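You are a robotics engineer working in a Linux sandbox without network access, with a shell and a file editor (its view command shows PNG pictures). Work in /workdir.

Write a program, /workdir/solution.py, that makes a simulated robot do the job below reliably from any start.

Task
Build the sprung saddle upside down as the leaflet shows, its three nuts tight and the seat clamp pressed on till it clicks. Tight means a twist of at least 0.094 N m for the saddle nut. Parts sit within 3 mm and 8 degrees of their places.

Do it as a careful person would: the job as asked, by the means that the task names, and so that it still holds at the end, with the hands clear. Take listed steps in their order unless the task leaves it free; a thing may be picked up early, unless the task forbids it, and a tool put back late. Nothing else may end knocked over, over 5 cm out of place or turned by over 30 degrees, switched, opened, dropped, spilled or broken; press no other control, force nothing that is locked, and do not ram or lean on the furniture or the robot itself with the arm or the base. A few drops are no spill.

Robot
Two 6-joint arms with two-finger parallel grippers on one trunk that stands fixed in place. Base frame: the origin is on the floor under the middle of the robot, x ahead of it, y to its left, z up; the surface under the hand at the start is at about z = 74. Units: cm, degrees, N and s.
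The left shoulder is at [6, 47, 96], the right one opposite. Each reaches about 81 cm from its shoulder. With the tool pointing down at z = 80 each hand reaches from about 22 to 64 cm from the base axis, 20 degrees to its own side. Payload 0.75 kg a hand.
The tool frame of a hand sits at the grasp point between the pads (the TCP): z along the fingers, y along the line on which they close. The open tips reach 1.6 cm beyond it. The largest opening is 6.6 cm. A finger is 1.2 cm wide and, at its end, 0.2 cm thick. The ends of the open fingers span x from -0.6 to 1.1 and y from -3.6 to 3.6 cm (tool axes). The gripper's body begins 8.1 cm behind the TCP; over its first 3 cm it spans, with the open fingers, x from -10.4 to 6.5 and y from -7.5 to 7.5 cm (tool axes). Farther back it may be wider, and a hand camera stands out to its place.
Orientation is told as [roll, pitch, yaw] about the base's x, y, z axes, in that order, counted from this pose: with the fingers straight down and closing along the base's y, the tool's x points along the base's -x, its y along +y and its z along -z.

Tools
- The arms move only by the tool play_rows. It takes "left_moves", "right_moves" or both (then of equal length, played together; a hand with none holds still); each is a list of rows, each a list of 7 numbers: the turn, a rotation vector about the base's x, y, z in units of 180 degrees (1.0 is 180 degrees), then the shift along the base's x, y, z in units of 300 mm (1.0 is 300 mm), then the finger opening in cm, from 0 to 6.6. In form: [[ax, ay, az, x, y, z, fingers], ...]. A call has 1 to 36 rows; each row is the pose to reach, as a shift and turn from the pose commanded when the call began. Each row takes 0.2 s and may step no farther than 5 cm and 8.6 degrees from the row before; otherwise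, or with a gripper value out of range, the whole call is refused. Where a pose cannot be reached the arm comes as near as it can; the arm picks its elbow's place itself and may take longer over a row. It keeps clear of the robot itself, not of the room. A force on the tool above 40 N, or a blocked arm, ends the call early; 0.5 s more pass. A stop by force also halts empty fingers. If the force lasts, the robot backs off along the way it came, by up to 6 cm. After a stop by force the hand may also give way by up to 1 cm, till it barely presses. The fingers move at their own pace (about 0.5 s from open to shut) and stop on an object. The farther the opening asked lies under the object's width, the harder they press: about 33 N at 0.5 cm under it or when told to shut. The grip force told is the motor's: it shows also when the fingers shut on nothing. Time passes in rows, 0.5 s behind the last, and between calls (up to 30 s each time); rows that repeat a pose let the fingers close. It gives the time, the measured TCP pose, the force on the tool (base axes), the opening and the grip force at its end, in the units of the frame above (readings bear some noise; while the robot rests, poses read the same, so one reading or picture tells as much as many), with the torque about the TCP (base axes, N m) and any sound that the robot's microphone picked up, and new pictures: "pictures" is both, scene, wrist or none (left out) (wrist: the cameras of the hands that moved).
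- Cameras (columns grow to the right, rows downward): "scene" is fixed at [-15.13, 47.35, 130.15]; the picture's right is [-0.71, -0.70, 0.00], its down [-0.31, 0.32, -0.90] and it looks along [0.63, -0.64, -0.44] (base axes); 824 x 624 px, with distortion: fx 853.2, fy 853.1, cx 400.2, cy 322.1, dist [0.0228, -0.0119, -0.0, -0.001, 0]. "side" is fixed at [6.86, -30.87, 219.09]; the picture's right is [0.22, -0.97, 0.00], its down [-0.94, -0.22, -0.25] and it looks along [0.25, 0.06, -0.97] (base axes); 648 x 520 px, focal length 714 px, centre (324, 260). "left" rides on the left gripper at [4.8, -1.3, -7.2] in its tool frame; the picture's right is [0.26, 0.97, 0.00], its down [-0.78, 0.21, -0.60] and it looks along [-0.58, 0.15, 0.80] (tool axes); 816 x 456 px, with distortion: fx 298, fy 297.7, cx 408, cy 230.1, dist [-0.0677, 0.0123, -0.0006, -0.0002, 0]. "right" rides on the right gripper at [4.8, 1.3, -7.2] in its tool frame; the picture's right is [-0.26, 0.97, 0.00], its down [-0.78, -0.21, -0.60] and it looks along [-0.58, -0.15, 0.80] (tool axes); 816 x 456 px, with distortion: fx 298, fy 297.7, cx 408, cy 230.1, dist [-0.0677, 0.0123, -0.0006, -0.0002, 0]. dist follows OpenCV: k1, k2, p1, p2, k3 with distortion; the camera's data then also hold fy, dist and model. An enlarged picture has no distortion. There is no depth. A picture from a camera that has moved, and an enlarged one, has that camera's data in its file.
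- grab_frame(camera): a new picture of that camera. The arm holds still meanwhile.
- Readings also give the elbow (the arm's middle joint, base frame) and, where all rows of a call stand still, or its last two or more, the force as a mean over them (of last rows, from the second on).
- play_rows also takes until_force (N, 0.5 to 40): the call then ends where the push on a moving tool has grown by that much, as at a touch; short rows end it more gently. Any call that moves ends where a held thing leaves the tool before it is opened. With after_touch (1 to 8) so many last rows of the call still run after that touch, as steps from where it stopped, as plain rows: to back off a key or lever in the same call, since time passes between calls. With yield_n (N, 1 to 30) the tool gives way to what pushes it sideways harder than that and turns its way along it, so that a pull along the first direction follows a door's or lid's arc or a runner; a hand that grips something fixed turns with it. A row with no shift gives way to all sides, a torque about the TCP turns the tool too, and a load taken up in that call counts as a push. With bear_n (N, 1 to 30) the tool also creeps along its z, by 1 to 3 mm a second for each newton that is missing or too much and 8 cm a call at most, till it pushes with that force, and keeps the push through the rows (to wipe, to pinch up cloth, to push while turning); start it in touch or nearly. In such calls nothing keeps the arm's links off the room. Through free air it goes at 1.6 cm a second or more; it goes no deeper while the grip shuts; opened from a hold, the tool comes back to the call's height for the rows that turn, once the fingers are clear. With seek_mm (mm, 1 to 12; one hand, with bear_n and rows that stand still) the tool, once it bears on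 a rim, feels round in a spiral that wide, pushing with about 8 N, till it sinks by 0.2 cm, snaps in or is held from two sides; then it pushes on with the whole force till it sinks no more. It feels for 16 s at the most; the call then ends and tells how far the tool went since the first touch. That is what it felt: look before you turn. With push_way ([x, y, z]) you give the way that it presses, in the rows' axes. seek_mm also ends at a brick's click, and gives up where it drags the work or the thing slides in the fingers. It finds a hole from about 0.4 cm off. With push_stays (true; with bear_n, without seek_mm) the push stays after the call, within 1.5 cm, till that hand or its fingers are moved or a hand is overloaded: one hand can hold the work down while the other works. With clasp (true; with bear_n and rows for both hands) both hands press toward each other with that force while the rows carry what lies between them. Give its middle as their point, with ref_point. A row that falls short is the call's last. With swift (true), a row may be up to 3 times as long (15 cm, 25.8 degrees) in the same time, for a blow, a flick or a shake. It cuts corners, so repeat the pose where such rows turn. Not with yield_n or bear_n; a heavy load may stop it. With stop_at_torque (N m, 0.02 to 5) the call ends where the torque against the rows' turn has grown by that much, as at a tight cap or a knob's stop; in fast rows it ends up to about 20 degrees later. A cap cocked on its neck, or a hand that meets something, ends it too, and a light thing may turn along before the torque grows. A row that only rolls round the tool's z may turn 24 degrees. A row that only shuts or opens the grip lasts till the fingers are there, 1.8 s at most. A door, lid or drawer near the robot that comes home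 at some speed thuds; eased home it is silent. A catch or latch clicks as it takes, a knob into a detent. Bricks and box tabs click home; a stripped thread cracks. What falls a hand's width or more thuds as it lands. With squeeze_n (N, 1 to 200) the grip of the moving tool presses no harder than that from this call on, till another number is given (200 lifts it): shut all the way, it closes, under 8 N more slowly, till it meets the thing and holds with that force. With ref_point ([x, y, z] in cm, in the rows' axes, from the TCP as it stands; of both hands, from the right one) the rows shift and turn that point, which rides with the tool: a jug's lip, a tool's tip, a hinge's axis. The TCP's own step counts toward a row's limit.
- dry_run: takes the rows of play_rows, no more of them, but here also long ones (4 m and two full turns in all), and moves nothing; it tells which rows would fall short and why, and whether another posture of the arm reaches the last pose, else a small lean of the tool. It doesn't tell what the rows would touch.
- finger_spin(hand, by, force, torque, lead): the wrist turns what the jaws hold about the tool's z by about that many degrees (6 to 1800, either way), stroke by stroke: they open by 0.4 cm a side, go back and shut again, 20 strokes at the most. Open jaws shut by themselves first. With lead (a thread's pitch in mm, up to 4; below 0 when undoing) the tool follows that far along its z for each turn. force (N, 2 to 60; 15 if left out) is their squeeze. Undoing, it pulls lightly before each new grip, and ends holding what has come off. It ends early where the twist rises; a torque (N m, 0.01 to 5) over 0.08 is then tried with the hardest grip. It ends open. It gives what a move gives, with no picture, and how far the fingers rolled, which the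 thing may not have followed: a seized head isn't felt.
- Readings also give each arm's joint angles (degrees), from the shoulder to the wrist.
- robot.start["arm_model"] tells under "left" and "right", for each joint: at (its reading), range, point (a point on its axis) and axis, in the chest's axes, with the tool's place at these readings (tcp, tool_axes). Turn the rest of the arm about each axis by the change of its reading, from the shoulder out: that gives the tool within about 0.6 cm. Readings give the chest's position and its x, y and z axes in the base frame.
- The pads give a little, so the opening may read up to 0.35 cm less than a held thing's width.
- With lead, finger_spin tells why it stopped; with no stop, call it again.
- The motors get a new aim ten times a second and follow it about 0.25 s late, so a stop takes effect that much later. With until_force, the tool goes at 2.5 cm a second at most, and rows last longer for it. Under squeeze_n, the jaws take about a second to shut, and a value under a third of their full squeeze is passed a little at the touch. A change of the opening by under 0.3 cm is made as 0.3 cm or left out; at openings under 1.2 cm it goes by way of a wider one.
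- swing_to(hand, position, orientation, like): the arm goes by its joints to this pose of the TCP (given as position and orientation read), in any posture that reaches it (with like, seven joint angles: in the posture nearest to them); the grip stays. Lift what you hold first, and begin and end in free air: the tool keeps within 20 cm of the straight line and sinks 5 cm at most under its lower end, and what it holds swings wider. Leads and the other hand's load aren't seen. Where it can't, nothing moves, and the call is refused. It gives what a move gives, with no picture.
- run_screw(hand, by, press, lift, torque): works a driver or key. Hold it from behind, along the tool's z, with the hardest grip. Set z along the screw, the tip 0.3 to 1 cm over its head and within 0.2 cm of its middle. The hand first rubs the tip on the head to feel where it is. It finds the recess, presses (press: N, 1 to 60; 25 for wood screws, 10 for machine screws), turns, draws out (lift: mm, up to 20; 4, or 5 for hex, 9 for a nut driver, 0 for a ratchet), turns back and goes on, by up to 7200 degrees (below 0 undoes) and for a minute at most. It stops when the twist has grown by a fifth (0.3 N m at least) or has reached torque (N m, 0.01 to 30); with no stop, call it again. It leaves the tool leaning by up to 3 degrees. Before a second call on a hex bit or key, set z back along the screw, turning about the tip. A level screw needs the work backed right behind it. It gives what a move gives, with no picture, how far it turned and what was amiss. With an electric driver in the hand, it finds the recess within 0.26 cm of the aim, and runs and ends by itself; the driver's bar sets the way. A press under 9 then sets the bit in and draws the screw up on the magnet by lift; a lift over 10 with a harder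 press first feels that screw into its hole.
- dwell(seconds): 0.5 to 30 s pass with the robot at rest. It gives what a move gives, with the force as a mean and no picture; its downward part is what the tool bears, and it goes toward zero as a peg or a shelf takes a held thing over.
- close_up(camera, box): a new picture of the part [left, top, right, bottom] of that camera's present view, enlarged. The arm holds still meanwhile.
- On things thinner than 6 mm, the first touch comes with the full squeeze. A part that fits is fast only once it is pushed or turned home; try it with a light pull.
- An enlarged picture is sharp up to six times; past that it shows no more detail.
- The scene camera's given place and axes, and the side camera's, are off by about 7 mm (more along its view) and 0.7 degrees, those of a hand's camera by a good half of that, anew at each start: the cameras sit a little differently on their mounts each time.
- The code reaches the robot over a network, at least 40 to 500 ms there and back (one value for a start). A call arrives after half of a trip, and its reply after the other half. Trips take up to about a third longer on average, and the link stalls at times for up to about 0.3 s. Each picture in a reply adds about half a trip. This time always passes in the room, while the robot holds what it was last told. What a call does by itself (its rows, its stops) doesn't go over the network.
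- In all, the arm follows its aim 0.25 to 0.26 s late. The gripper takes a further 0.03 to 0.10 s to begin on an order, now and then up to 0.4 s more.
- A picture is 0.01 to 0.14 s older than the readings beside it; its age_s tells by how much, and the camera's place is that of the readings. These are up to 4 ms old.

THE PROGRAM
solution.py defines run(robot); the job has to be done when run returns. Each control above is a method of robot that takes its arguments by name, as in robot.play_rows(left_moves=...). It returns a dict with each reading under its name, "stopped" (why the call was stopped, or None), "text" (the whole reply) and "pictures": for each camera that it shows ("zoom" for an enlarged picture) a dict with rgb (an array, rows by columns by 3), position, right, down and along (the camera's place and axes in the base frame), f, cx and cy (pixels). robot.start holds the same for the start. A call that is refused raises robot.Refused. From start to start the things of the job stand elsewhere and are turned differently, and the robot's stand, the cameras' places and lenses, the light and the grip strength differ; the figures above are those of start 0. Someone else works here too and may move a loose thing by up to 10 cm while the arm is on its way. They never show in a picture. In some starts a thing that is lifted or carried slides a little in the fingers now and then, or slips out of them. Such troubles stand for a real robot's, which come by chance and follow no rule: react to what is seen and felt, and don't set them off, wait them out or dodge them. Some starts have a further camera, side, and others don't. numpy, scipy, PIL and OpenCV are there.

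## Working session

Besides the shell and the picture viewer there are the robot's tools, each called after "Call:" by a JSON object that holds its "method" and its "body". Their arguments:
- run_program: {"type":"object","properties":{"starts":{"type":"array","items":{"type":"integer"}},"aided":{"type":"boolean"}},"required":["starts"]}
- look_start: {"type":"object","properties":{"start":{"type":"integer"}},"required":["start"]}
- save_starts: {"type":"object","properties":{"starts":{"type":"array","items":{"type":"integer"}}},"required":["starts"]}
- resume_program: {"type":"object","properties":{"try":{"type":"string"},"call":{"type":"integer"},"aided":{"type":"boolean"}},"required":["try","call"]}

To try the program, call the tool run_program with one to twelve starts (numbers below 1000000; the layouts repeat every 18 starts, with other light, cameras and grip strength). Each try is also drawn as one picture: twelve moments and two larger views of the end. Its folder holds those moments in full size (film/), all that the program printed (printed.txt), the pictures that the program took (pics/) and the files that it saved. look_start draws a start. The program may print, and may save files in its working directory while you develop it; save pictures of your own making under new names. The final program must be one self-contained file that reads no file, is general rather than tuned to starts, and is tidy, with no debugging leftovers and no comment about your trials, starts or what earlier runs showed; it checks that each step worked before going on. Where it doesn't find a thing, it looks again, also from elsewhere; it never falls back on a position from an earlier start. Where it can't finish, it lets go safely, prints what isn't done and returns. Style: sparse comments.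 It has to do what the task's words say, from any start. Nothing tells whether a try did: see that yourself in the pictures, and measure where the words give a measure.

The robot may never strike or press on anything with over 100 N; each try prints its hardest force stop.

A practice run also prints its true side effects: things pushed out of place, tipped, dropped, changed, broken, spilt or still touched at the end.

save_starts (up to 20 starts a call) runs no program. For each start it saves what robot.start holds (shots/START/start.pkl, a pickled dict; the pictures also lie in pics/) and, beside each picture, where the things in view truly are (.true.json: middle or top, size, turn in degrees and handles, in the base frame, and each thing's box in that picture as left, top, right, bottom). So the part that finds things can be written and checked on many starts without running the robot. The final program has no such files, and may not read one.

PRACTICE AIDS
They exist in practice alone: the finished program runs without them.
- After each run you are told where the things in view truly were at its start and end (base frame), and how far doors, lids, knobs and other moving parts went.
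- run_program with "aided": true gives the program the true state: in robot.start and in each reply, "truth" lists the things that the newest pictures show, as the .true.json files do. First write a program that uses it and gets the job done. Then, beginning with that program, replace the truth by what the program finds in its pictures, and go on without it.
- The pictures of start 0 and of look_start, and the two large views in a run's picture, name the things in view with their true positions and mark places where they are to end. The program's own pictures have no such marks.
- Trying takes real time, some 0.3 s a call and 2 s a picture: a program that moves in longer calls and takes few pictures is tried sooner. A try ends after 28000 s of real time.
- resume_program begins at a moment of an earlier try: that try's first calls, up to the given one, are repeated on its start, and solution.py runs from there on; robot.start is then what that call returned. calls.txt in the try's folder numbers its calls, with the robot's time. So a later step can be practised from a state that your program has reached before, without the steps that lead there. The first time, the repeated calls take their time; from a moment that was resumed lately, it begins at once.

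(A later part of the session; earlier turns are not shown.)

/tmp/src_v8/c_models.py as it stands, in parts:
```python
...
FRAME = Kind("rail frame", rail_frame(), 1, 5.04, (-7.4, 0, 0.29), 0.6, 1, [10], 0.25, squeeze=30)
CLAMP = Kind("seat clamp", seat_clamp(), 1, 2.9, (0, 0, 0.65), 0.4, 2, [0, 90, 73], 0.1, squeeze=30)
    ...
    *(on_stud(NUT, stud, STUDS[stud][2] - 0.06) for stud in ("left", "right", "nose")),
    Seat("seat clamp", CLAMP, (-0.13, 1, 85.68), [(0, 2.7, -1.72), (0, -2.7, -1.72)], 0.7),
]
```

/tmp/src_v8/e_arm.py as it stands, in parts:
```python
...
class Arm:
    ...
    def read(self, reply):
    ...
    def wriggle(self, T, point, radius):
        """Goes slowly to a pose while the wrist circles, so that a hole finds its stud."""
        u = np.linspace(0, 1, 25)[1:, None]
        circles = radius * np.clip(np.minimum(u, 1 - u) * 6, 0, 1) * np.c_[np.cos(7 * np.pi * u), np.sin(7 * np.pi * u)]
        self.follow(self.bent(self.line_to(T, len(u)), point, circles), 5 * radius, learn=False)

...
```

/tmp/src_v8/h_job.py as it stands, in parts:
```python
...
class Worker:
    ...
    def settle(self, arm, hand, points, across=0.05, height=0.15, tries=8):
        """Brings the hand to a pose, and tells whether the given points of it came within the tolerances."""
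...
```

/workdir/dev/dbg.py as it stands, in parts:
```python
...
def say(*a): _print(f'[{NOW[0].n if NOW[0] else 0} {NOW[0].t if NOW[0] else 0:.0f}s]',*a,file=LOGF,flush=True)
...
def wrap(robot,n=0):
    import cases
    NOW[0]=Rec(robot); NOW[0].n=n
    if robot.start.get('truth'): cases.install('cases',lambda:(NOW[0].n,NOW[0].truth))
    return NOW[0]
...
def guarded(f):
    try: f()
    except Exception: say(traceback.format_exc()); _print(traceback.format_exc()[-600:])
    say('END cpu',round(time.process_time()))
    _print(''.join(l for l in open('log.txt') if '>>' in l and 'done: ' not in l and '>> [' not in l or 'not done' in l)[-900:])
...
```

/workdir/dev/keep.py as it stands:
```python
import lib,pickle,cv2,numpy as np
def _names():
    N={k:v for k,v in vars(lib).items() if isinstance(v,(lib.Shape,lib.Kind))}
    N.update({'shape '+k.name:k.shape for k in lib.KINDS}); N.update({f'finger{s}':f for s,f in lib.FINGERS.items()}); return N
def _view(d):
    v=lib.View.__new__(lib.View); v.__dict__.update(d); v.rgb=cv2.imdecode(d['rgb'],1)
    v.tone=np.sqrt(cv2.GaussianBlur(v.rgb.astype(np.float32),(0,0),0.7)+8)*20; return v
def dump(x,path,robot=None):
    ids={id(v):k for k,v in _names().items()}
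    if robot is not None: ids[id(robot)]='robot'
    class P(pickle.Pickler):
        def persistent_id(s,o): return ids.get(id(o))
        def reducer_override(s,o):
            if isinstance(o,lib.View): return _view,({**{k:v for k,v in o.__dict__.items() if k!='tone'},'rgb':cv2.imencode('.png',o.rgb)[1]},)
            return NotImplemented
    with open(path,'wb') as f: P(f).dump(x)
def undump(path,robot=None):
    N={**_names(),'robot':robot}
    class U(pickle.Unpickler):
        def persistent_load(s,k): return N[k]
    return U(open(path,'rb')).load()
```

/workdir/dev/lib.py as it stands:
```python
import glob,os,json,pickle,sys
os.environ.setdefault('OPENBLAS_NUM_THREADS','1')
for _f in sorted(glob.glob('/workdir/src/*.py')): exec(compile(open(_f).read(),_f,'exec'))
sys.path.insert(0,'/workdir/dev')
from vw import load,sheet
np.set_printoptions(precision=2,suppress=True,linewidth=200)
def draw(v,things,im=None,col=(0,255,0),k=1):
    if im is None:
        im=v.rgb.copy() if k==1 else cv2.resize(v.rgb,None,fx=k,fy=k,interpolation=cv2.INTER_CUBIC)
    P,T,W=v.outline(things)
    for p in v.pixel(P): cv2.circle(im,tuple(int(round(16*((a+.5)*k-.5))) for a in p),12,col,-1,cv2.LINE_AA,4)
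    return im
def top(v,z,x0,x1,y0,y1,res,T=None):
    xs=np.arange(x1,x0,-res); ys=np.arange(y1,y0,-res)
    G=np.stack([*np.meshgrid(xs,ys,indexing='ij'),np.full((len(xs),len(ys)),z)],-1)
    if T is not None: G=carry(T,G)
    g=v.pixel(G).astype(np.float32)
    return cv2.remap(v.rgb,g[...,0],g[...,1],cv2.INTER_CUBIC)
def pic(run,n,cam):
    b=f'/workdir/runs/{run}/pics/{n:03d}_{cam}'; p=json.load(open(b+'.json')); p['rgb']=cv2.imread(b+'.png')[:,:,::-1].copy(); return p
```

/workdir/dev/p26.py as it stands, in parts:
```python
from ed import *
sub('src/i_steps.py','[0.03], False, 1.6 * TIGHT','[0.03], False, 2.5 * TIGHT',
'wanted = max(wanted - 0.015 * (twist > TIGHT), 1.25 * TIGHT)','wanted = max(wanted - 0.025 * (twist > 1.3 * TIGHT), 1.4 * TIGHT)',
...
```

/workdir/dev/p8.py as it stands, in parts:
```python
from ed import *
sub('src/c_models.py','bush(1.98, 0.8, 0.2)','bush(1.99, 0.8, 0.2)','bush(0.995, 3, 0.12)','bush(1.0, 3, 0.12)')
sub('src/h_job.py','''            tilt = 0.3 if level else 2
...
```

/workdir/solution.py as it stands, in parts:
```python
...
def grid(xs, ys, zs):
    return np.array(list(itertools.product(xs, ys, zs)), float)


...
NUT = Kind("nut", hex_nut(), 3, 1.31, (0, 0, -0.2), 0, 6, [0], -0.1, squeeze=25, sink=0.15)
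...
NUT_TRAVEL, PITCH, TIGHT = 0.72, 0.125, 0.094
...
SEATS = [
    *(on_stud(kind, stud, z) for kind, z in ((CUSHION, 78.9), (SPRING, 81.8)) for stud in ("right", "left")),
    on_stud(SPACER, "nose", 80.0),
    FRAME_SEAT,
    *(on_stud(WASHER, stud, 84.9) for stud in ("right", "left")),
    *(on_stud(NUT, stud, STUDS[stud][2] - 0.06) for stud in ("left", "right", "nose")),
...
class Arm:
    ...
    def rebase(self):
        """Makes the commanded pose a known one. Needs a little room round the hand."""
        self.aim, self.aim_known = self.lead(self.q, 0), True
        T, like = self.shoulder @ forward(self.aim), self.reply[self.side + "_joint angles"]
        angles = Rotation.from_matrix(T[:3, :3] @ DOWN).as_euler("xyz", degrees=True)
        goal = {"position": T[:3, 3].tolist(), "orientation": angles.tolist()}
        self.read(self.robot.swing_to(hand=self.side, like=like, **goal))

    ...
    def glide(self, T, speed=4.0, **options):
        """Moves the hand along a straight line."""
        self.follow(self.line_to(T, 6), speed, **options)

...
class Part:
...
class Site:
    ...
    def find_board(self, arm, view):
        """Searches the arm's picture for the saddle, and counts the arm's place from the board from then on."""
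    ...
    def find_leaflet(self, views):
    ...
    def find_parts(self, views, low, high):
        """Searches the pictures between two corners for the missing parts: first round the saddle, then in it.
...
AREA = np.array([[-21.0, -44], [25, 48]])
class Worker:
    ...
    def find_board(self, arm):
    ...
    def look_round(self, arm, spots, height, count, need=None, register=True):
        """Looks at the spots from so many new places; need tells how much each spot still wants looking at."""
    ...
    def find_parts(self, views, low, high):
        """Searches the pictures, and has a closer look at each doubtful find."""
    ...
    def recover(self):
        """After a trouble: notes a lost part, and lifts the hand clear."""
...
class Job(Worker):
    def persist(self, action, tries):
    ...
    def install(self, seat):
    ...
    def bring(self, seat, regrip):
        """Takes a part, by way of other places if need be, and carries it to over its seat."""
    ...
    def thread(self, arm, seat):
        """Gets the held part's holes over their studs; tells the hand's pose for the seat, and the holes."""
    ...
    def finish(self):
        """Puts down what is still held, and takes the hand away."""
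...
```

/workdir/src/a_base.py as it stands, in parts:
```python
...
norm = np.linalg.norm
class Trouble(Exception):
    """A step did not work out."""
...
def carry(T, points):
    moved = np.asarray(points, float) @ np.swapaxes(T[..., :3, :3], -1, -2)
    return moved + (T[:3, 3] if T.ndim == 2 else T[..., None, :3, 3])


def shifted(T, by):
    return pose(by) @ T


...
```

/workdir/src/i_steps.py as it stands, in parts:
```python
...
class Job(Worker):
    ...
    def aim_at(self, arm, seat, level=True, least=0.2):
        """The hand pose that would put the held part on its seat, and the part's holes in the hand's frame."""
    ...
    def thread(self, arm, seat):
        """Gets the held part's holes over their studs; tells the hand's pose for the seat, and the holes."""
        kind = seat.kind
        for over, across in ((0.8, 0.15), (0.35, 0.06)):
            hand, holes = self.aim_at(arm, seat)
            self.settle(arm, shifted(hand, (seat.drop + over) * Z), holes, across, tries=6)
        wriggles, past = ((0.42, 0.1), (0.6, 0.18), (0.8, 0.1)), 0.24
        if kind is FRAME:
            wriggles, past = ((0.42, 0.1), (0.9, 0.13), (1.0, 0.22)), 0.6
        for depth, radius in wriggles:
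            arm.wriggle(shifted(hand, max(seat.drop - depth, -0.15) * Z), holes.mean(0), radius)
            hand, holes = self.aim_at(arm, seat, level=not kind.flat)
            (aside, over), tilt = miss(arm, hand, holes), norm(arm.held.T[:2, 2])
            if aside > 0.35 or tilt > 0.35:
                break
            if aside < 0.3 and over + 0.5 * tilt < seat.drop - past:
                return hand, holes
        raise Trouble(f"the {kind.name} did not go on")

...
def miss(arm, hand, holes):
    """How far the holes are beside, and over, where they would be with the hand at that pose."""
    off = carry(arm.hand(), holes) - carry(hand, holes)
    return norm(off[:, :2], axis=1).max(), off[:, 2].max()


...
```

```bash
cd /workdir && cp -r src /tmp/src_v9 && python - <<'E'
import re
p='src/i_steps.py'; s=open(p).read()
old=s[s.index("        wriggles, past = ((0.42, 0.1), (0.6, 0.18)"):s.index("        raise Trouble(f\"the {kind.name} did not go on\")")]
new='''        wriggles, past, lead = ((0.42, 0.1), (0.6, 0.18), (0.8, 0.1)), 0.24, np.zeros(3)
        if kind is FRAME:
            wriggles, past = ((0.42, 0.1), (0.9, 0.13), (1.0, 0.22)), 0.6
        for depth, radius in wriggles:
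            arm.wriggle(shifted(hand, lead + max(seat.drop - depth, -0.15) * Z), holes.mean(0), radius)
            hand, holes = self.aim_at(arm, seat, level=not kind.flat)
            (aside, over), tilt = miss(arm, hand, holes), norm(arm.held.T[:2, 2])
            if aside > 0.35 or tilt > 0.35:
                break
            if aside < 0.3 and over + 0.5 * tilt < seat.drop - past:
                return hand, holes
            if kind is CLAMP and aside > 0.06:
                # It stands on a bead of the rails: lift it, and aim off by the miss.
                lead -= 0.7 * (carry(arm.hand(), holes) - carry(hand, holes)).mean(0) * [1, 1, 0]
                self.settle(arm, shifted(hand, lead + (seat.drop + 0.35) * Z), holes, 0.06, tries=6)
'''
open(p,'w').write(s.replace(old,new))
p='src/c_models.py'; s=open(p).read(); assert '(-0.13, 1, 85.68)' in s
open(p,'w').write(s.replace('(-0.13, 1, 85.68)','(-0.16, 1, 85.68)'))
E
sed -n 110,300p src/f_site.py
```

```text
        xs, ys = (np.arange(a, b, self.CELL) for a, b in zip(low, high))
        self.spots, self.scans = grid(xs, ys, [0]), {view: Scan(view, 3) for view in views}
        self.spots[:, 2] = floor_under(self.spots)
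        edges, free = sum(view.busy(self.spots + 0.6 * Z, known) for view in views)
        self.busy = (edges / (free + 1e-8)).reshape(len(xs), len(ys))
        self.wanted = (self.spots[:, 2] == PLATE) == in_pan
        self.tiles = np.floor(self.spots[:, :2] / 4.8) @ [100, 1]

    def views_of(self, place):
        around = place + grid((-1.5, 0, 1.5), (-1.5, 0, 1.5), [0.5])
        worth = {view: view.sees(around).mean() / norm(view.eye - place) ** 2 for view in self.scans}
        ranked = sorted(worth, key=lambda view: -worth[view])
        return [view for view in ranked[:4] if worth[view] >= 0.3 * worth[ranked[0]]]

    def filling(self, shape, T):
        """For each spot, how busy the plan is under the shape when it is shifted there."""
        cells = np.round(carry(T, shape.skin(0.3))[:, :2] / self.CELL).astype(int)
        foot = np.zeros(2 * abs(cells).max(0) + 1)
        foot[tuple((cells + abs(cells).max(0)).T)] = 1
        return self.wanted * cv2.filter2D(np.minimum(self.busy / 0.14, 1), -1, foot / foot.sum()).ravel()

    def under(self, part):
        return Relief([part.thing]).height(self.spots, 0.4).reshape(self.busy.shape) > TABLE

    def busy_under(self, part):
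        under = self.under(part)
        return self.busy[under].sum() / max(under.sum(), 1)

    def likely(self, kind):
        """Parts of the kind where they would match the pictures, the best first."""
        postures = list(kind.postures(min(50 / kind.radius, 20), kind.rests + kind.leans))
        fillings, found, near = np.array([self.filling(kind.shape, T) for T in postures]), [], {}
        for T, fitting in zip(postures, fillings > max(0.3, (0.5 if kind.flat else 0.75) * fillings.max())):
            for tile in np.unique(self.tiles[fitting]):
                spots = self.spots[fitting & (self.tiles == tile)]
                middle = spots.mean(0)
                if tile not in near:
                    near[tile] = [self.scans[view] for view in self.views_of(middle)]
                found += best_places(near[tile], kind.shape, [shifted(T, middle)], spots - middle, 40)
        return [Part(kind, T) for _, T in sorted(found, key=score_of, reverse=True)]


class Site:
    """What is known about the board, the saddle, the leaflet and the parts."""

    def __init__(self):
        self.saddle, self.robot, self.leaflet = np.eye(4), None, None
        self.parts, self.mistaken, self.last_lost = [], [], None

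    @property
    def nest(self):
        return [(BOARD, np.eye(4)), (SADDLE, self.saddle)]

    def things(self, without=()):
        return [part.thing for part in self.parts if part not in without]

    def loose(self, kind):
        return [part for part in self.parts if part.kind is kind and not part.fitted]

    def missing(self, kind):
        return kind.count - sum(part.kind is kind for part in self.parts)

    def lose(self, part):
        self.parts.remove(part)
        self.mistaken.append((part.kind, part.place))
        self.last_lost = part.place

    def relief(self, *without, unseen=False):
        """With unseen, it allows for parts that have not been found."""
        if self.robot is None:
            return Relief([])
        leaflet = (ANY_LEAFLET, np.eye(4)) if self.leaflet is None else (LEAFLET, self.leaflet)
        fixed = self.nest + [(ROBOT, self.robot), leaflet]
        return Relief(fixed + self.things(without) + [(ANY_PART, np.eye(4))] * unseen)

    def look(self, arm, part=None, margin=0):
        """A picture, and an enlarged one round a part. They correct the arm's model and the saddle's place."""
        views = [arm.view()]
        self.register(arm, views[0])
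        if part:
            views.append(arm.view(views[0].box_round(part.place, 2 * part.kind.radius + margin)))
        self.track_saddle(arm, views)
        return views

    def fit_board(self, arm, view):
        arm.place(view)
        view.screens = view.fingers + self.things() + self.nest[1:]
        pivot = carry(view.T, 20 * Z)
        prior = arm.sensitivity(pivot)[1]
        spread = (np.sqrt(np.diag(np.linalg.inv(prior))) * view.f[0] / [1, 1, 1, 20, 20, 20]).max()
        reaches = np.geomspace(np.clip(4 * spread, 6, 16), 3, 4).round().astype(int)
        return Fit([(view, self.nest[:1])], pivot, prior, reaches)

    def register(self, arm, view):
        fit, before = self.fit_board(arm, view), (arm.base, arm.doubt)
        if fit.score < 0.45 and fit.count > 80:
            steps = np.linspace(-2.4, 2.4, 33)
            shifts = grid(steps, steps, [0])
            scores = Scan(view, 3).scores(self.nest[:1], shifts, 200, whole=False) - 0.03 * norm(shifts, axis=1)
            arm.base = shifted(arm.base, -shifts[scores.argmax()])
            arm.loosen(1.5, 1.5)
            wide = self.fit_board(arm, view)
            if wide.score > max(fit.score + 0.15, 0.5):
                fit = wide
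            else:
                arm.base, arm.doubt = before
        if fit.score > 0.33 and fit.count > 30:
            arm.correct(fit)
        arm.place(view)
        return fit

    def track_saddle(self, arm, views):
        """The saddle has some play in its nest."""
        for view in views:
            view.screens = view.fingers + self.things()
        sights, pivot = [(view, self.nest[1:]) for view in views], carry(self.saddle, PLATE * Z)
        spread = np.linalg.inv(arm.sensitivity(pivot)[1])
        play = np.diag([0, 0, 0.5 * DEG, 0.1, 0.1, 0]) ** 2
        fit = Fit(sights, pivot, np.linalg.inv(spread + play), (8, 5, 3, 3))
        if fit.score < 0.42 and fit.count > 120:
            steps = np.arange(-1.4, 1.5, 0.15)
            postures = [spin(Z, yaw) for yaw in range(-7, 8)]
            found = best_places([Scan(views[0], 3)], SADDLE, postures, grid(steps, steps, [0]), 200)
            start = twist_between(self.saddle, found[0][1], pivot)
            wide = Fit(sights, pivot, np.linalg.inv(spread + 64 * play), (10, 6, 4, 3), start)
            fit, play = (wide, 64 * play) if wide.score > fit.score + 0.08 else (fit, play)
        if fit.score > 0.33 and fit.count > 60:
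            own = nudged(np.eye(4), play @ fit.prior @ fit.twist, pivot)
            arm.correct(fit, own)
            self.saddle = own @ self.saddle
            for part in self.parts:
                part.T = own @ part.T if part.fitted else part.T
        for view in views:
            arm.place(view)
        return fit

    def find_board(self, arm, view):
        """Searches the arm's picture for the saddle, and counts the arm's place from the board from then on."""
        middle = view.at_height(view.centre, TABLE) * [1, 1, 0]
        found = best_places([Scan(view, 4)], SADDLE, [pose(middle) @ spin(Z, yaw) for yaw in range(-32, 33, 4)],
                            grid(np.arange(-22, 22, 0.6), np.arange(-30, 30, 0.6), [0]), 120)
        base, doubt, fits = arm.base, arm.doubt, []
        arm.loosen(8, 8)
        for _, T in found[:4]:
            arm.base = inv(T) @ base
            arm.place(view)
            pivot = carry(view.T, 20 * Z)
            fit = Fit([(view, self.nest)], pivot, arm.sensitivity(pivot)[1], (20, 16, 12, 8, 6, 4, 3, 3))
            fits.append((fit, arm.base))
        fit, arm.base = max(fits, key=lambda entry: entry[0].score)
        if fit.score < 0.45 or fit.count < 300:
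            arm.base, arm.doubt = base, doubt
            return False
        arm.correct(fit)
        arm.place(view)
        self.robot = arm.base @ inv(arm.shoulder)
        return True

    def refit(self, part, views, turn_sd, shift_sd, reaches=(12, 7, 4, 3), axes=np.eye(3)):
        """Moves a part that is about where it is believed to be onto its edges, and tells how well it matches."""
        for view in views:
            view.screens = view.fingers + self.things([part]) + self.nest[1:]
        fit = Fit([(view, [part.thing]) for view in views], part.place, stiffness(turn_sd, shift_sd, axes), reaches)
        part.T = fit.move @ part.T
        return fit.score * min(fit.count / 25, 1)

    def find_leaflet(self, views):
        for view in views:
            view.screens = view.fingers + self.nest[1:]
        scans, found = [Scan(view, 5) for view in views], []
        shifts = grid(np.arange(-8, 12, 0.8), np.arange(-8, 8, 0.8), [0])
        for y in (-15, 0, 15):
            postures = [pose((30, y, 0)) @ spin(Z, yaw) for yaw in range(-24, 25, 4)]
            found += best_places(scans, LEAFLET, postures, shifts, 100)[:3]
        prior = stiffness((0.1, 0.1, 3), (1, 1, 0.05))
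        fits = [(Fit([(view, [(LEAFLET, T)]) for view in views], carry(T, 80 * Z), prior), T) for _, T in found]
        fit, T = max(fits, key=lambda entry: entry[0].score)
        if fit.score > 0.4:
            self.leaflet = fit.move @ T

    def find_parts(self, views, low, high):
        """Searches the pictures between two corners for the missing parts: first round the saddle, then in it.

        It takes on those that show clearly and tells the doubtful ones, the best first.
        """
        scored = []
        for in_pan in (False, True)[:1 + (self.last_lost is not None)]:
            if not any(map(self.missing, KINDS)):
                break
            for view in views:
                view.screens = view.fingers + self.things() + self.nest[1:] * (not in_pan)
```

```bash
cd /workdir && cat >> dev/dbg.py <<'E'
def clamp_test(robot):
    R=wrap(robot); R.start=R.dwell(seconds=.5); job=Job(R); site,arm,seat=job.site,job.right,SEATS[11]
    def go():
        arm.rebase(); job.working=arm; job.arms=[arm]
        arm.glide(shifted(arm.hand(),16*Z),10,learn=False)
        for s in SEATS[:11]:
            p=Part(s.kind,shifted(s.T,-NUT_TRAVEL*(s.kind is NUT)*Z)); p.fitted=True; site.parts.append(p)
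        views=[job.find_board(arm)]
        spots=grid(*(np.arange(a,b+1,4) for a,b in AREA.T),[76])
        views+=job.look_round(arm,spots[spots[:,1]<9],103,5)
        site.find_leaflet(views); job.find_parts(views,*AREA)
        for i in range(9):
            try:
                a=job.persist(lambda k: job.bring(seat,i in (3,6) and not k),3); n=R.n
                job.thread(a,seat); say('>> OUTCOME on after',R.n-n,'calls')
            except Trouble as e: say('>> OUTCOME',e)
            job.recover()
        job.install(seat); say('>> installed'); job.finish()
    guarded(go)
E
cat dev/rec.py; printf "import sys; sys.path.insert(0,'/workdir/dev'); from dbg import *\ndef run(robot): clamp_test(robot)\n" > solution.py
```

```text
import pickle,time
class Rec:
    """dev only: logs every call"""
    def __init__(s,robot):
        s._r=robot; s.start=robot.start; s.Refused=robot.Refused; s._f=open('calls.pkl','wb'); s.n=0; s.t=0; s.truth=robot.start.get('truth')
        pickle.dump(('start',{},{k:v for k,v in robot.start.items() if k!='pictures'}),s._f)
    def __getattr__(s,name):
        f=getattr(s._r,name)
        def g(**k):
            r=f(**k); s.n+=1; s.t=r.get('t',s.t); s.truth=r.get('truth') or s.truth
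            pickle.dump((name,k,{a:b for a,b in r.items() if a!='pictures'}),s._f); s._f.flush(); return r
        return g
def calls(run):
    f=open(f'/workdir/runs/{run}/calls.pkl','rb'); out=[]
    while True:
        try: out.append(pickle.load(f))
        except EOFError: return out
```

Call:
{"method": "resume_program", "body": {"try": "036_start1018", "call": 826, "aided": true}}

```text
start 1018: the program ran to its end; ended at 1671 s after 257 calls; force stops 0; side effects: none; picture: runs/037_start1018/film.png
truly, at the start (base frame, cm): spring cushion middle [45.9, 12.7, 75.3], turned -52.0 degrees; coil spring middle [38.2, 23.6, 76.5], turned 162.0 degrees; saddle washer middle [36.0, 12.0, 75.8], turned -90.0 degrees; spring cushion middle [43.7, -1.4, 75.3], turned 26.0 degrees; coil spring middle [51.0, 1.1, 77.4], turned 136.0 degrees; saddle washer middle [36.0, 6.5, 75.8], turned -90.0 degrees; nose spacer middle [26.4, -3.6, 76.4], turned -107.0 degrees; rail frame middle [43.3, -49.6, 74.9], turned -8.0 degrees; saddle nut middle [29.0, 12.0, 76.0], turned -90.0 degrees; saddle nut middle [29.0, 6.5, 76.0], turned -90.0 degrees; saddle nut middle [29.0, 1.0, 76.0], turned -90.0 degrees; seat clamp middle [30.3, -38.4, 76.3], turned -115.0 degrees; saddle top middle [39.1, -16.0, 80.5], turned -90.0 degrees; saddle board middle [39.5, -17.0, 76.4], turned -90.0 degrees; saddle leaflet middle [66.8, -5.6, 87.3], turned -91.0 degrees
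truly, at the end (base frame, cm): spring cushion middle [47.0, -10.6, 78.9], turned -80.0 degrees; coil spring middle [47.0, -10.6, 81.8], turned -110.0 degrees; saddle washer middle [47.0, -10.6, 84.9], turned -94.0 degrees; spring cushion middle [46.8, -22.2, 78.9], turned -5.0 degrees; coil spring middle [46.9, -22.2, 81.8], turned 166.0 degrees; saddle washer middle [46.8, -22.2, 84.9], turned -123.0 degrees; nose spacer middle [31.0, -16.2, 80.0], turned -93.0 degrees; rail frame middle [39.0, -16.3, 83.2], turned -91.0 degrees; saddle nut middle [30.9, -16.2, 82.3], turned -66.0 degrees; saddle nut middle [46.9, -22.2, 85.3], turned -128.0 degrees; saddle nut middle [47.0, -10.6, 85.3], turned -137.0 degrees; seat clamp middle [39.6, -16.3, 85.7], turned 89.0 degrees
[52 1421s] >> OUTCOME on after 18 calls
[69 1439s] >> OUTCOME on after 11 calls
[98 1478s] >> OUTCOME on after 23 calls
[100 1482s] >> matmul: Input operand 1 has a mismatch in its core dimension 0, with gufunc signature (n?,k),(k,m?)->(n?,m?) (size 1 is different from 2) Traceback (most recent call last):
[127 1517s] >> OUTCOME on after 21 calls
[146 1539s] >> OUTCOME on after 13 calls
[167 1564s] >> OUTCOME on after 15 calls
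[169 1568s] >> matmul: Input operand 1 has a mismatch in its core dimension 0, with gufunc signature (n?,k),(k,m?)->(n?,m?) (size 1 is different from 2) Traceback (most recent call last):
[185 1583s] >> OUTCOME on after 10 calls
[203 1603s] >> OUTCOME on after 12 calls
[225 1630s] >> OUTCOME on after 16 calls
[253 1663s] >> installed
```

```bash
cd /workdir && grep -n "wriggled\|aim thread\|OUTCOME\|settled" runs/037_start1018/log.txt | cut -c1-150 | sed -n 1,110p; grep -A14 "matmul" runs/037_start1018/log.txt | head -30
```

```text
18:[25 1383s]      settled 1 [[0.1, 1.3, -0.0]]
19:[27 1386s]      settled 2 [[-0.0, -0.3, -0.0]]
26:[36 1398s]      aim thread [0.24 2.28] [-1.7, -1.1, -1.7]
27:[37 1400s]      settled 1 [[-0.2, -0.9, -1.0], [-0.3, -0.9, -0.9]]
31:[39 1400s]      aim thread [0.13 1.39] [0.8, 0.2, -1.4]
32:[40 1402s]      settled 1 [[-0.4, -0.3, -1.0], [-0.3, -0.3, -0.9]]
33:[41 1407s]      wriggled 0.1 [-0.1 -1.1  2.2]
37:[43 1407s]      aim thread [0.14 0.51] [-0.7, -0.8, 5.6]
38:[49 1416s]      unsettled 6 [[-0.9, -0.9, 0.4], [-0.9, -0.9, 0.6]]
39:[50 1421s]      wriggled 0.18 [ 0.1 -0.6  0.7]
43:[52 1421s]      aim thread [0.06 0.15] [1.7, 2.0, 3.7]
44:[52 1421s] >> OUTCOME on after 18 calls
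52:[60 1427s]      aim thread [0.18 2.48] [2.4, 2.3, -0.5]
53:[61 1429s]      settled 1 [[0.0, -0.6, -1.6], [0.2, -0.6, -1.2]]
57:[63 1429s]      aim thread [0.14 1.36] [1.7, 1.1, -1.6]
58:[66 1434s]      settled 3 [[-0.2, -0.1, -0.4], [-0.4, -0.1, -0.3]]
59:[67 1439s]      wriggled 0.1 [-0.5 -0.2 -1. ]
63:[69 1439s]      aim thread [0.05 0.17] [0.0, 1.0, -1.1]
64:[69 1439s] >> OUTCOME on after 11 calls
72:[77 1446s]      aim thread [0.22 2.51] [1.1, 0.7, -1.4]
73:[79 1449s]      settled 2 [[0.2, 0.4, -0.5], [0.3, 0.4, -0.4]]
77:[81 1449s]      aim thread [0.12 1.43] [1.0, 1.9, -1.8]
78:[85 1456s]      settled 4 [[0.1, -0.4, -0.5], [-0.1, -0.4, -0.4]]
79:[86 1461s]      wriggled 0.1 [0.2 0.3 4.5]
83:[88 1461s]      aim thread [0.1  0.73] [-2.2, -0.1, 5.5]
84:[89 1463s]      settled 1 [[-0.2, -0.1, 0.1], [-0.2, -0.1, 0.0]]
85:[90 1468s]      wriggled 0.18 [1.5 0.4 4.8]
89:[92 1468s]      aim thread [0.13 0.63] [1.8, 0.8, 5.9]
90:[95 1473s]      settled 3 [[0.4, 0.2, -0.1], [0.6, 0.2, -0.1]]
91:[96 1478s]      wriggled 0.1 [-0.3  0.8  2.6]
95:[98 1478s]      aim thread [0.03 0.14] [-3.2, -2.0, 5.6]
96:[98 1478s] >> OUTCOME on after 23 calls
125:[108 1487s]      aim thread [0.08 2.46] [0.0, -0.5, -2.3]
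126:[110 1491s]      settled 2 [[0.4, 0.6, 0.2], [0.6, 0.5, 0.0]]
130:[112 1491s]      aim thread [0.18 1.5 ] [2.1, 3.2, -0.7]
131:[113 1493s]      settled 1 [[0.3, 0.2, -1.1], [0.2, 0.2, -0.8]]
132:[114 1498s]      wriggled 0.1 [0.7 0.9 4.2]
136:[116 1498s]      aim thread [0.21 0.69] [-1.2, -0.6, 6.7]
137:[118 1502s]      settled 2 [[-0.4, 0.3, -0.3], [-0.4, 0.3, -0.3]]
138:[119 1506s]      wriggled 0.18 [ 0.5 -0.6  4. ]
142:[121 1506s]      aim thread [0.17 0.5 ] [-0.9, -1.7, 5.2]
143:[124 1512s]      settled 3 [[-0.4, 0.3, -0.3], [-0.5, 0.3, -0.4]]
144:[125 1517s]      wriggled 0.1 [ 0.4 -0.1  2.6]
148:[127 1517s]      aim thread [0.03 0.15] [-3.1, -2.4, 4.0]
149:[127 1517s] >> OUTCOME on after 21 calls
157:[135 1523s]      aim thread [0.17 2.41] [3.8, 2.9, -1.6]
158:[137 1527s]      settled 2 [[-0.4, -0.2, -1.0], [-0.3, -0.2, -0.9]]
162:[139 1527s]      aim thread [0.07 1.41] [0.2, 0.9, -1.8]
163:[143 1534s]      settled 4 [[-0.2, 0.4, -0.0], [-0.1, 0.4, -0.1]]
164:[144 1539s]      wriggled 0.1 [-0.8  0.  -0.7]
168:[146 1539s]      aim thread [0.05 0.19] [0.3, 2.4, 0.0]
169:[146 1539s] >> OUTCOME on after 13 calls
177:[154 1545s]      aim thread [0.08 2.41] [1.8, 3.3, -0.8]
178:[156 1549s]      settled 2 [[0.4, 0.8, -0.8], [0.5, 0.8, -0.9]]
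182:[158 1549s]      aim thread [0.16 1.41] [1.5, 3.4, -1.5]
183:[160 1552s]      settled 2 [[-0.2, -0.4, -1.1], [-0.3, -0.4, -1.1]]
184:[161 1557s]      wriggled 0.1 [-0.1  0.2  3.9]
188:[163 1557s]      aim thread [0.07 0.71] [-3.2, -1.1, 7.0]
189:[164 1559s]      settled 1 [[-0.1, -0.4, 0.0], [-0.1, -0.4, 0.0]]
190:[165 1564s]      wriggled 0.18 [0.2 0.  0.7]
194:[167 1564s]      aim thread [0.02 0.17] [-3.2, -2.1, 0.2]
195:[167 1564s] >> OUTCOME on after 15 calls
224:[177 1573s]      aim thread [0.13 2.51] [1.1, 2.5, 0.2]
225:[179 1576s]      settled 2 [[-0.8, -0.2, -0.2], [-0.9, -0.2, -0.1]]
229:[181 1576s]      aim thread [0.01 1.47] [0.4, 0.8, -0.6]
230:[182 1579s]      settled 1 [[-0.2, 0.3, -1.2], [-0.4, 0.3, -1.2]]
231:[183 1583s]      wriggled 0.1 [-0.6 -0.1 -1. ]
235:[185 1583s]      aim thread [0.02 0.19] [0.6, 1.6, 0.4]
236:[185 1583s] >> OUTCOME on after 10 calls
244:[193 1590s]      aim thread [0.12 2.54] [-0.3, 0.5, -1.1]
245:[195 1593s]      settled 2 [[-0.2, 0.3, -0.4], [-0.2, 0.3, -0.6]]
249:[197 1593s]      aim thread [0.06 1.46] [0.1, 0.1, -1.5]
250:[200 1598s]      settled 3 [[-0.5, 0.1, -1.4], [-0.5, 0.1, -1.4]]
251:[201 1603s]      wriggled 0.1 [-0.6  0.  -0.5]
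255:[203 1603s]      aim thread [0.02 0.25] [-0.8, 0.9, -0.9]
256:[203 1603s] >> OUTCOME on after 12 calls
264:[211 1610s]      aim thread [0.11 2.59] [1.3, 1.1, -1.2]
265:[214 1615s]      settled 3 [[0.8, -0.4, 0.1], [0.8, -0.4, -0.0]]
269:[216 1615s]      aim thread [0.17 1.5 ] [2.4, 1.3, -0.5]
270:[222 1624s]      unsettled 6 [[-0.1, 0.6, 1.7], [-0.1, 0.6, 1.4]]
271:[223 1630s]      wriggled 0.1 [-1.1 -0.1 -0.7]
275:[225 1630s]      aim thread [0.05 0.24] [0.4, 2.2, 0.1]
276:[225 1630s] >> OUTCOME on after 16 calls
285:[234 1637s]      aim thread [0.08 2.59] [-1.7, -1.7, -2.0]
286:[236 1641s]      settled 2 [[-0.1, -0.6, -0.1], [-0.6, -0.5, -0.0]]
290:[238 1641s]      aim thread [0.09 1.48] [2.3, 2.0, -0.8]
291:[239 1643s]      settled 1 [[-0.5, 0.2, -1.2], [-0.2, 0.2, -1.1]]
292:[240 1648s]      wriggled 0.1 [-0.6 -0.  -0.5]
296:[242 1648s]      aim thread [0.02 0.22] [1.0, 0.1, 1.3]
[100 1482s] >> matmul: Input operand 1 has a mismatch in its core dimension 0, with gufunc signature (n?,k),(k,m?)->(n?,m?) (size 1 is different from 2) Traceback (most recent call last):
  File "/workdir/src/i_steps.py", line 11, in persist
    return action(attempt)
  File "/workdir/dev/dbg.py", line 212, in <lambda>
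    a=job.persist(lambda k: job.bring(seat,i in (3,6) and not k),3); n=R.n
                            ~~~~~~~~~^^^^^^^^^^^^^^^^^^^^^^^^^^^
  File "/workdir/src/i_steps.py", line 35, in bring
    self.set_down(arm)
    ~~~~~~~~~~~~~^^^^^
  File "/workdir/dev/dbg.py", line 22, in g
    r=f(*a,**k)
  File "/workdir/src/h_job.py", line 288, in set_down
    stands = sorted(relay_stands(self.arms, self.site.relief(part), kind), key=lambda s: s.costs.min())
                    ~~~~~~~~~~~~^^^^^^^^^^^^^^^^^^^^^^^^^^^^^^^^^^^^^^^^^
  File "/workdir/src/g_plan.py", line 97, in relay_stands
--
ValueError: matmul: Input operand 1 has a mismatch in its core dimension 0, with gufunc signature (n?,k),(k,m?)->(n?,m?) (size 1 is different from 2)

[100 1482s]   recover
[103 1485s]       reg right board 0.81 253 [-0.05  0.01  0.03] [-0.  -0.1 -0.1] chi 0.5
[104 1485s]       reg right saddle 0.78 412 [ 0.01 -0.   -0.05] [0.2 0.1 0. ] chi 0.1
[104 1485s]    grip 0.68 open 2.8 at [ 0.3  -0.02  1.1 ] seat clamp [ 0.25  0.81 88.5 ] yaw -1 tilt 1.6 err [ 0.05  0.01 -0.  ] yaw 89.0 tilt 0
[107 1487s]       reg right board 0.79 256 [0.   0.02 0.01] [-0.1  0.1 -0.1] chi 0.4
[108 1487s]       reg right saddle 0.77 414 [ 0.01 -0.    0.  ] [-0.1  0.1  0.1] chi 0.1
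[108 1487s]    grip 0.68 open 2.8 at [ 0.3  -0.02  1.1 ] seat clamp [ 0.09  0.71 88.13] yaw -1 tilt 0.2 err [0.09 0.01 0.03] yaw 89.0 tilt 1
[108 1487s]      aim thread [0.08 2.46] [0.0, -0.5, -2.3]
[110 1491s]      settled 2 [[0.4, 0.6, 0.2], [0.6, 0.5, 0.0]]
[111 1491s]       reg right board 0.79 223 [-0.   -0.04  0.01] [0.2 0.  0.1] chi 0.8
[112 1491s]       reg right saddle 0.75 428 [ 0.    0.   -0.02] [ 0.2 -0.3  0. ] chi 0.2
[112 1491s]    grip 0.69 open 2.8 at [ 0.3  -0.02  1.1 ] seat clamp [ 0.18  0.79 87.17] yaw -1 tilt 0.2 err [ 0.08 -0.01 -0.03] yaw 89.0 tilt 2
```

```bash
cd /workdir && cat src/a_base.py src/b_shape.py && sed -n '300,$p' src/f_site.py && cat src/g_plan.py
```

```text
"""Builds the sprung saddle: both hand cameras locate everything by fitting shape models to edges."""
import contextlib
import functools
import itertools

import cv2
import numpy as np
from scipy.interpolate import CubicSpline
from scipy.spatial import ConvexHull
from scipy.spatial.transform import Rotation

cv2.setNumThreads(1)
X, Y, Z = np.eye(3)
DEG = np.pi / 180
norm = np.linalg.norm


class Trouble(Exception):
    """A step did not work out."""


class Stopped(Trouble):
    """The robot ended a move early."""


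FAULTS = Trouble, ValueError, LookupError, ArithmeticError


def unit(v):
    v = np.asarray(v, float)
    return v / (norm(v, axis=-1, keepdims=True) + 1e-12)


def turn(vector):
    return Rotation.from_rotvec(vector).as_matrix()


def turn_vector(R):
    return Rotation.from_matrix(R).as_rotvec()


def pose(p=(0, 0, 0), R=None):
    T = np.eye(4)
    T[:3, 3] = p
    if R is not None:
        T[:3, :3] = R
    return T


def spin(axis, degrees):
    return pose(R=turn(np.asarray(axis, float) * degrees * DEG))


def inv(T):
    return pose(-T[:3, 3] @ T[:3, :3], T[:3, :3].T)


def carry(T, points):
    moved = np.asarray(points, float) @ np.swapaxes(T[..., :3, :3], -1, -2)
    return moved + (T[:3, 3] if T.ndim == 2 else T[..., None, :3, 3])


def shifted(T, by):
    return pose(by) @ T


def nudged(T, twist, pivot):
    """T turned by twist[:3] about the pivot and shifted by twist[3:]."""
    R = turn(twist[:3])
    return pose(pivot - R @ pivot + twist[3:], R) @ T


def twist_between(A, B, pivot):
    D = B @ inv(A)
    return np.r_[turn_vector(D[:3, :3]), carry(D, pivot) - pivot]


def swing(a, b):
    """The shortest rotation that takes direction a to b."""
    return turn(unit(np.cross(a, b)) * np.arctan2(norm(np.cross(a, b)), np.dot(a, b)))


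def angle(a, b):
    return np.arctan2(norm(np.cross(a, b)), np.dot(a, b)) / DEG


def rates(f, n, pivot):
    """The twists about the pivot that small changes of the n arguments of the pose f cause."""
    rest = f(np.zeros(n))
    return np.array([twist_between(rest, f(1e-5 * e), pivot) for e in np.eye(n)]).T / 1e-5


def stiffness(turn_sd, shift_sd, axes=np.eye(3)):
    """Information matrix of a pose that is known to so many degrees and centimetres along the axes."""
    both = np.kron(np.eye(2), axes)
    return both / np.r_[np.ones(3) * turn_sd * DEG, np.ones(3) * shift_sd] ** 2 @ both.T


def grid(xs, ys, zs):
    return np.array(list(itertools.product(xs, ys, zs)), float)


# ---------------------------------------------------------------- shapes

def spokes(axis, n):
    a = (np.arange(n)[:, None] + 0.5) * 2 * np.pi / n
    u = unit(np.cross(axis, [0.37, 0.81, 0.45]))
    return np.cos(a) * u + np.sin(a) * np.cross(axis, u)


class Shape:
    """Rods and convex blocks that hide what is behind them, with the edges that a camera sees.

    bore: the radius and length of a hole along z through the origin.
    """

    def __init__(self, step, bore=None):
        self.step, self.bore = step, bore
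        self.rods, self.blocks, self.hulls = [], [], []
        self.lines, self.flanks = np.zeros((0, 7)), np.zeros((0, 8))

    def line(self, points, weight=1.0, closed=False, step=None):
        points = np.asarray(points, float)
        if closed:
            points = np.vstack([points, points[:1]])
        way = np.r_[0, np.cumsum(norm(np.diff(points, axis=0), axis=1))]
        n = max(1, round(way[-1] / (step or self.step)))
        at = (np.arange(n) + 0.5) * way[-1] / n
        k = np.searchsorted(way, at) - 1
        along = unit(points[k + 1] - points[k])
        rows = np.c_[points[k] + along * (at - way[k])[:, None], along, np.full(n, weight)]
        self.lines = np.vstack([self.lines, rows])
        return self

    def ring(self, centre, axis, r, weight=1.0):
        out = spokes(axis, max(12, round(2 * np.pi * r / self.step)))
        self.lines = np.vstack([self.lines, np.c_[centre + r * out, np.cross(axis, out), np.full(len(out), weight)]])
        return self

    def rod(self, a, b, r, hole=0.0, rims=(1.0, 1.0), flank=1.0):
        a, b = np.asarray(a, float), np.asarray(b, float)
        axis = unit(b - a)
        self.rods.append([*a, *axis, norm(b - a), r])
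        self.hulls.append(np.vstack([end + r * spokes(axis, 12) for end in (a, b)]))
        for end, weight in zip((a, b), rims):
            if weight:
                self.ring(end, axis, r, weight)
            if hole:
                self.ring(end, axis, hole)
        if flank:
            n = max(1, round(norm(b - a) / self.step))
            middles = a + np.outer((np.arange(n) + 0.5) / n, b - a)
            self.flanks = np.vstack([self.flanks, np.c_[middles, np.tile([*axis, r, flank], (n, 1))]])
        return self

    def block(self, corners):
        self.blocks.append(np.unique(np.round(ConvexHull(corners).equations, 5), axis=0))
        self.hulls.append(np.asarray(corners, float))
        return self

    def prism(self, outline, by, weights=(1.0, 1.0, 1.0)):
        outline = np.asarray(outline, float)
        self.block(np.vstack([outline, outline + by]))
        for a, b in zip(outline, np.roll(outline, -1, 0)):
            for ends, weight in zip(((a, b), (a + by, b + by), (a, a + by)), weights):
                if weight:
                    self.line(ends, weight)
        return self

    def box(self, low, high, weights=(1.0, 1.0, 1.0)):
        (x0, y0, z0), (x1, y1, z1) = low, high
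        return self.prism([[x0, y0, z0], [x1, y0, z0], [x1, y1, z0], [x0, y1, z0]], Z * (z1 - z0), weights)

    @functools.cache
    def skin(self, gap):
        """Points about that far apart all over the shape."""
        points = np.vstack([np.linspace(a, b, int(norm(b - a) / gap) + 2)
                            for hull in self.hulls for a, b in itertools.combinations(hull[::1 + len(hull) // 24], 2)])
        return np.vstack([points[np.unique(np.round(points / gap), axis=0, return_index=True)[1]], self.hulls[0]])

    def edges(self, eye):
        """Rows of point, tangent and weight, with the flanks of rods as seen from the eye."""
        middle, axis, r, weight = np.split(self.flanks, [3, 6, 7], axis=1)
        out = eye - middle
        out -= axis * (out * axis).sum(1, keepdims=True)
        lean = np.minimum(r / (norm(out, axis=1, keepdims=True) + 1e-9), 1)
        out = unit(out)
        side = np.cross(axis, out) * np.sqrt(1 - lean ** 2)
        return np.vstack([self.lines] + [np.c_[middle + r * (out * lean + s * side), axis, weight] for s in (1, -1)])

    def solids(self):
        """The rods as columns, and the blocks' planes, filled up to one number by repeating them."""
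        most = max(map(len, self.blocks), default=1)
        planes = np.array([np.resize(block, (most, 4)) for block in self.blocks]).reshape(-1, most, 4)
        return np.split(np.reshape(self.rods, (-1, 8)), [3, 6, 7], axis=1), planes.transpose(1, 0, 2)

    def hides(self, points, eye, grow=-0.02):
        """Which points cannot be seen from the eye."""
        ((a, axis, length, r), planes), way = self.solids, eye - points
        hidden = np.zeros(len(points), bool)
        if self.rods:
            h, dh = axis @ points.T - (a * axis).sum(1, keepdims=True), nonzero(axis @ way.T)
            A = (way * way).sum(1) - dh * dh + 1e-9
            B = (points * way).sum(1) - a @ way.T - h * dh
            C = (points * points).sum(1) - 2 * a @ points.T + (a * a).sum(1, keepdims=True) - h * h - (r + grow) ** 2
            half = np.sqrt(np.maximum(B * B - A * C, 0))
            t0, t1 = (-grow - h) / dh, (length + grow - h) / dh
            enter = np.maximum(np.maximum((-B - half) / A, np.minimum(t0, t1)), 0)
            leave = np.minimum(np.minimum((-B + half) / A, np.maximum(t0, t1)), 1)
            hidden |= (enter < leave).any(0)
        if self.blocks:
            rate = nonzero(planes[..., :3] @ way.T)
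            t = (grow - planes[..., :3] @ points.T - planes[..., 3:]) / rate
            hidden |= (np.where(rate > 0, 0, t).max(0, initial=0) < np.where(rate > 0, t, 1).min(0, initial=1)).any(0)
        if self.bore:
            t = np.maximum((np.array([[-0.5], [0.5]]) * self.bore[1] - points[:, 2]) / nonzero(way[:, 2]), 0)
            hidden &= (norm(points[:, :2] + t[..., None] * way[:, :2], axis=2) > self.bore[0] - grow).any(0)
        return hidden


def nonzero(values):
    return np.where(abs(values) < 1e-9, 1e-9, values)
                view.screens = view.fingers + self.things() + self.nest[1:] * (not in_pan)
                view.screens += [] if self.leaflet is None else [(LEAFLET, self.leaflet)]
            chart = Chart(views, self.nest, low, high, in_pan)
            for kind in KINDS:
                while had := self.missing(kind):
                    scored = sorted(scored + self.measure_likely(chart, kind), key=score_of, reverse=True)
                    for score, part in scored:
                        if score > 0.7 and self.accepts(part):
                            self.parts.append(part)
                            chart.busy[chart.under(part)] = 0
                    if had == self.missing(kind):
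                        break
        return [part for _, part in scored]

    def measure_likely(self, chart, kind):
        tried, scored = [], []
        for part in filter(self.relief().admits, chart.likely(kind)):
            if sum(norm(part.place - place) < kind.radius for place in tried) < 2 + 2 * (kind.sides <= 2):
                tried.append(part.place)
                near = chart.views_of(part.place)
                self.refit(part, near, 8, 0.5, (8, 6, 4))
                score = self.refit(part, near, 5, 0.2, (4, 3)) + 0.3 * chart.busy_under(part)
                if kind is NUT and self.last_lost is not None:
                    score = max(score, 0.45 - 0.007 * len(tried))  # it may stand on edge
                part.T = at_rest(part, 40 if on_peg(part.place) else 10)
                doubt = sum(kind is k and norm(part.place - place) < 1 for k, place in self.mistaken)
                doubt += part.in_pan
                scored += [(score - 0.08 * doubt, part)] * bool(score > 0.4)
            if len(tried) > 6 + 3 * self.missing(kind):
                break
        return scored

    def accepts(self, part):
        alone = all(norm(part.place - other.place) > 1 for other in self.parts)
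        return self.missing(part.kind) and alone and self.relief().admits(part)


# ---------------------------------------------------------------- planning

def hand_room(relief, hands, opening, margin):
    """Room under the fingers and under the gripper's body at each of the hand poses."""
    tips = np.vstack([carry(T, shape.skin(0.5)) for shape, T in fingers(opening)])
    tips, body = carry(hands, tips[tips[:, 2] > -5.1]), carry(hands, BODY.skin(2.0))
    return relief.room(tips, margin), relief.room(body, margin + 1)


def posture_cost(arm, hands):
    q = arm.joints(hands) / DEG
    bend = np.maximum(q[..., 2] - 11.2, 1)
    cost = (40 / bend) ** 2 + (q[..., 3] / 50) ** 2 + (q[..., 5] / 170) ** 4 + (np.maximum(40 - q[..., 4], 0) / 12) ** 2
    return np.where((q > LOW / DEG + 6).all(-1) & (q < HIGH / DEG - 6).all(-1), cost, np.inf)


def hand_costs(arm, relief, hands, opening, rise, leeway=0.0):
    """How awkward it is to work at each hand pose, coming down to it from so far above."""
    cost = posture_cost(arm, hands) + 0.3 * posture_cost(arm, shifted(hands, rise * Z)) + 40 * hands[..., 2, 1] ** 2
    usable = (cost < 14) & (hands[..., 2, 2] < -0.5)
    cost[~usable] = np.inf
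    if usable.any():
        tips, body = hand_room(relief, hands[usable], opening, 0.2)
        near = np.minimum(*hand_room(relief, hands[usable], opening, 0.6))
        cramped = 2.0 * (near < 0) + 3.0 * (tips < 0.05) + np.maximum(2 - body, 0)
        cost[usable] += np.where((tips > 0.05 - leeway) & (body > 0.4 - leeway), cramped, np.inf)
    return cost


def route(arm, relief, goal, opening):
    """A way by the joints to the goal, lifted and drawn in just enough to clear everything."""
    ends = np.array([arm.q, goal])
    lifts = np.radians([[0, -up, pull, 0, -pull / 2, 0] for up in (0, 3, 6, 10, 15, 22, 32) for pull in (0, 16)])
    lifts[:, 1] -= lifts[:, 2] * 0.65
    options = sorted(itertools.product(lifts, lifts), key=lambda pair: norm(pair[0]) + norm(pair[1]))
    choice = (np.inf, None)
    for a, b in options:
        effort = norm(a) + norm(b)
        if effort > choice[0]:
            break
        stops = np.array([ends[0], ends[0] + a, ends[1] + b, ends[1]])
        if (stops[1:3] < LOW).any() or (stops[1:3] > HIGH).any():
            continue
        path = np.vstack([np.linspace(p, q, 2 + int(norm((q - p) * [55, 55, 40, 20, 20, 11]) / 1.5))
                          for p, q in itertools.pairwise(stops)])
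        hands = arm.hand(path)
        room = np.minimum(*hand_room(relief, hands, opening, 1.0))
        if arm.held:
            room = np.minimum(room, relief.room(carry(hands @ arm.grip, arm.held.kind.shape.skin(1.0)), 1.0))
        away = np.minimum(*(norm(hands[:, :3, 3] - hands[k, :3, 3], axis=1) for k in (0, -1)))
        wanted = np.minimum(1.8, min(room[0], room[-1]) - 0.3 + 0.7 * away)
        cost = effort + 2 * np.maximum(wanted - room, 0).max()
        if cost < choice[0]:
            choice = (cost, stops[1:])
    if choice[0] > 4:
        raise Trouble(f"no free way for the {arm.side} arm")
    return choice[1]


def outlooks(arm, relief, spots, height):
    """Hand poses that have the camera at that height, and how well it sees each of the spots from them."""
    turns = np.array([spin(Z, yaw) @ spin(Y, lean) @ pose(R=DOWN) for yaw in range(0, 360, 30) for lean in (15, 35)])
    eye = arm.mount[:3, 3]
    hands = np.vstack([shifted(turns, place) for place in grid(range(-22, 15, 9), range(-45, 46, 9), [height])])
    hands[:, :3, 3] -= hands[:, :3, :3] @ eye
    hands = hands[posture_cost(arm, hands) < 6]
    hands = hands[np.minimum(*hand_room(relief, hands, WIDE, 2.0)) > 2.5]
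    points = carry(np.linalg.inv(hands), spots)
    x, y, z = np.moveaxis(carry(inv(arm.mount), points), -1, 0)
    seen = (abs(x) < 1.15 * z) & (abs(y) < 0.68 * z)
    for shape, T in fingers(WIDE):
        seen[seen] = ~shape.hides(carry(inv(T), points[seen]), carry(inv(T), eye), 0.3)
    steepness = (height - spots[:, 2]) / norm(points - eye, axis=-1)
    return hands, seen * np.clip((steepness - 0.6) / 0.25, 0, 1)


class Stand:
    """A pose for a part, with the cost of working there for each arm, grip and way round."""

    def __init__(self, arms, relief, kind, T, turns, rise=3.5, lean_sd=30):
        self.T, self.turns, self.rise = T, turns, rise
        self.hands = T @ turns @ kind.grips[:, None]
        self.costs = np.array([hand_costs(arm, relief, self.hands, kind.gap, rise, 0.1 * kind.flat) for arm in arms])
        self.costs += (np.arccos(-self.hands[..., 2, 2].clip(-1, 1)) / (lean_sd * DEG)) ** 2


def relay_stands(arms, relief, kind):
    """Free, level places where a part can be put down to be taken anew."""
    spots = grid(np.arange(-12, 13, 2), np.arange(-26, 29, 2), [BOARD_TOP])
    spots = spots[relief.height(spots, min(kind.radius + 1.2, 6)) < BOARD_TOP + 0.05]
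    far = np.array([np.maximum(norm((spots - arm.base[:3, 3])[:, :2], axis=1) - 45, 0) ** 2 for arm in arms])
    awkward = 150 * (relief.height(spots, kind.radius + 3.0) > BOARD_TOP + 1.6) + 0.01 * (spots[:, 1] - 10) ** 2
    chosen = []
    for weights in ((1, 1), (1, 0.1), (0.1, 1)) * 2:
        ranked = np.argsort(weights @ far + awkward)
        chosen += [k for k in ranked if all(norm(spots[k] - spots[j]) > 5 for j in chosen)][:1]
    parts = [Part(kind, shifted(T, spots[k])) for k in chosen for T in kind.postures(30, kind.rests[:2])]
    return [Stand(arms, relief, kind, part.T, kind.turns) for part in parts if relief.room(part.skin, 0.6) > -0.1]


def first_leg(sources, goal, relays, toll):
    """The cost of the cheapest chain of moves, its source, arm and grip, and the stand that it first leads to."""
    stands = [goal] + relays
    costs = np.array([stand.costs.min(-1) for stand in stands])
    to_go = np.r_[0, np.full(len(relays), np.inf)]
    for _ in range(3):
        onward = (costs + to_go[:, None, None]).min(0)
        to_go[1:] = (costs[1:] + onward).min((1, 2)) + toll
    total = np.array([source.costs.min(-1) + costs + to_go[:, None, None] for source in sources])
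    source, k, arm, grip = np.unravel_index(total.argmin(), total.shape)
    return total.min(), source, arm, grip, stands[k]


def spanner_pose(arm, place):
    """The least lean, and the way to lean, with which the arm can roll its fingers round a nut at that place."""
    away = place - arm.base[:3, 3]
    for lean in (0, 4, 9, 14, 19, 24, 30, 36):
        frame = spin(Z, np.arctan2(away[1], away[0]) / DEG) @ spin(Y, -lean) @ pose(R=DOWN)
        if arm.joints(pose(place) @ frame @ pose(-TIP * Z))[2] > 40 * DEG:
            return lean, frame
    return np.inf, None
```

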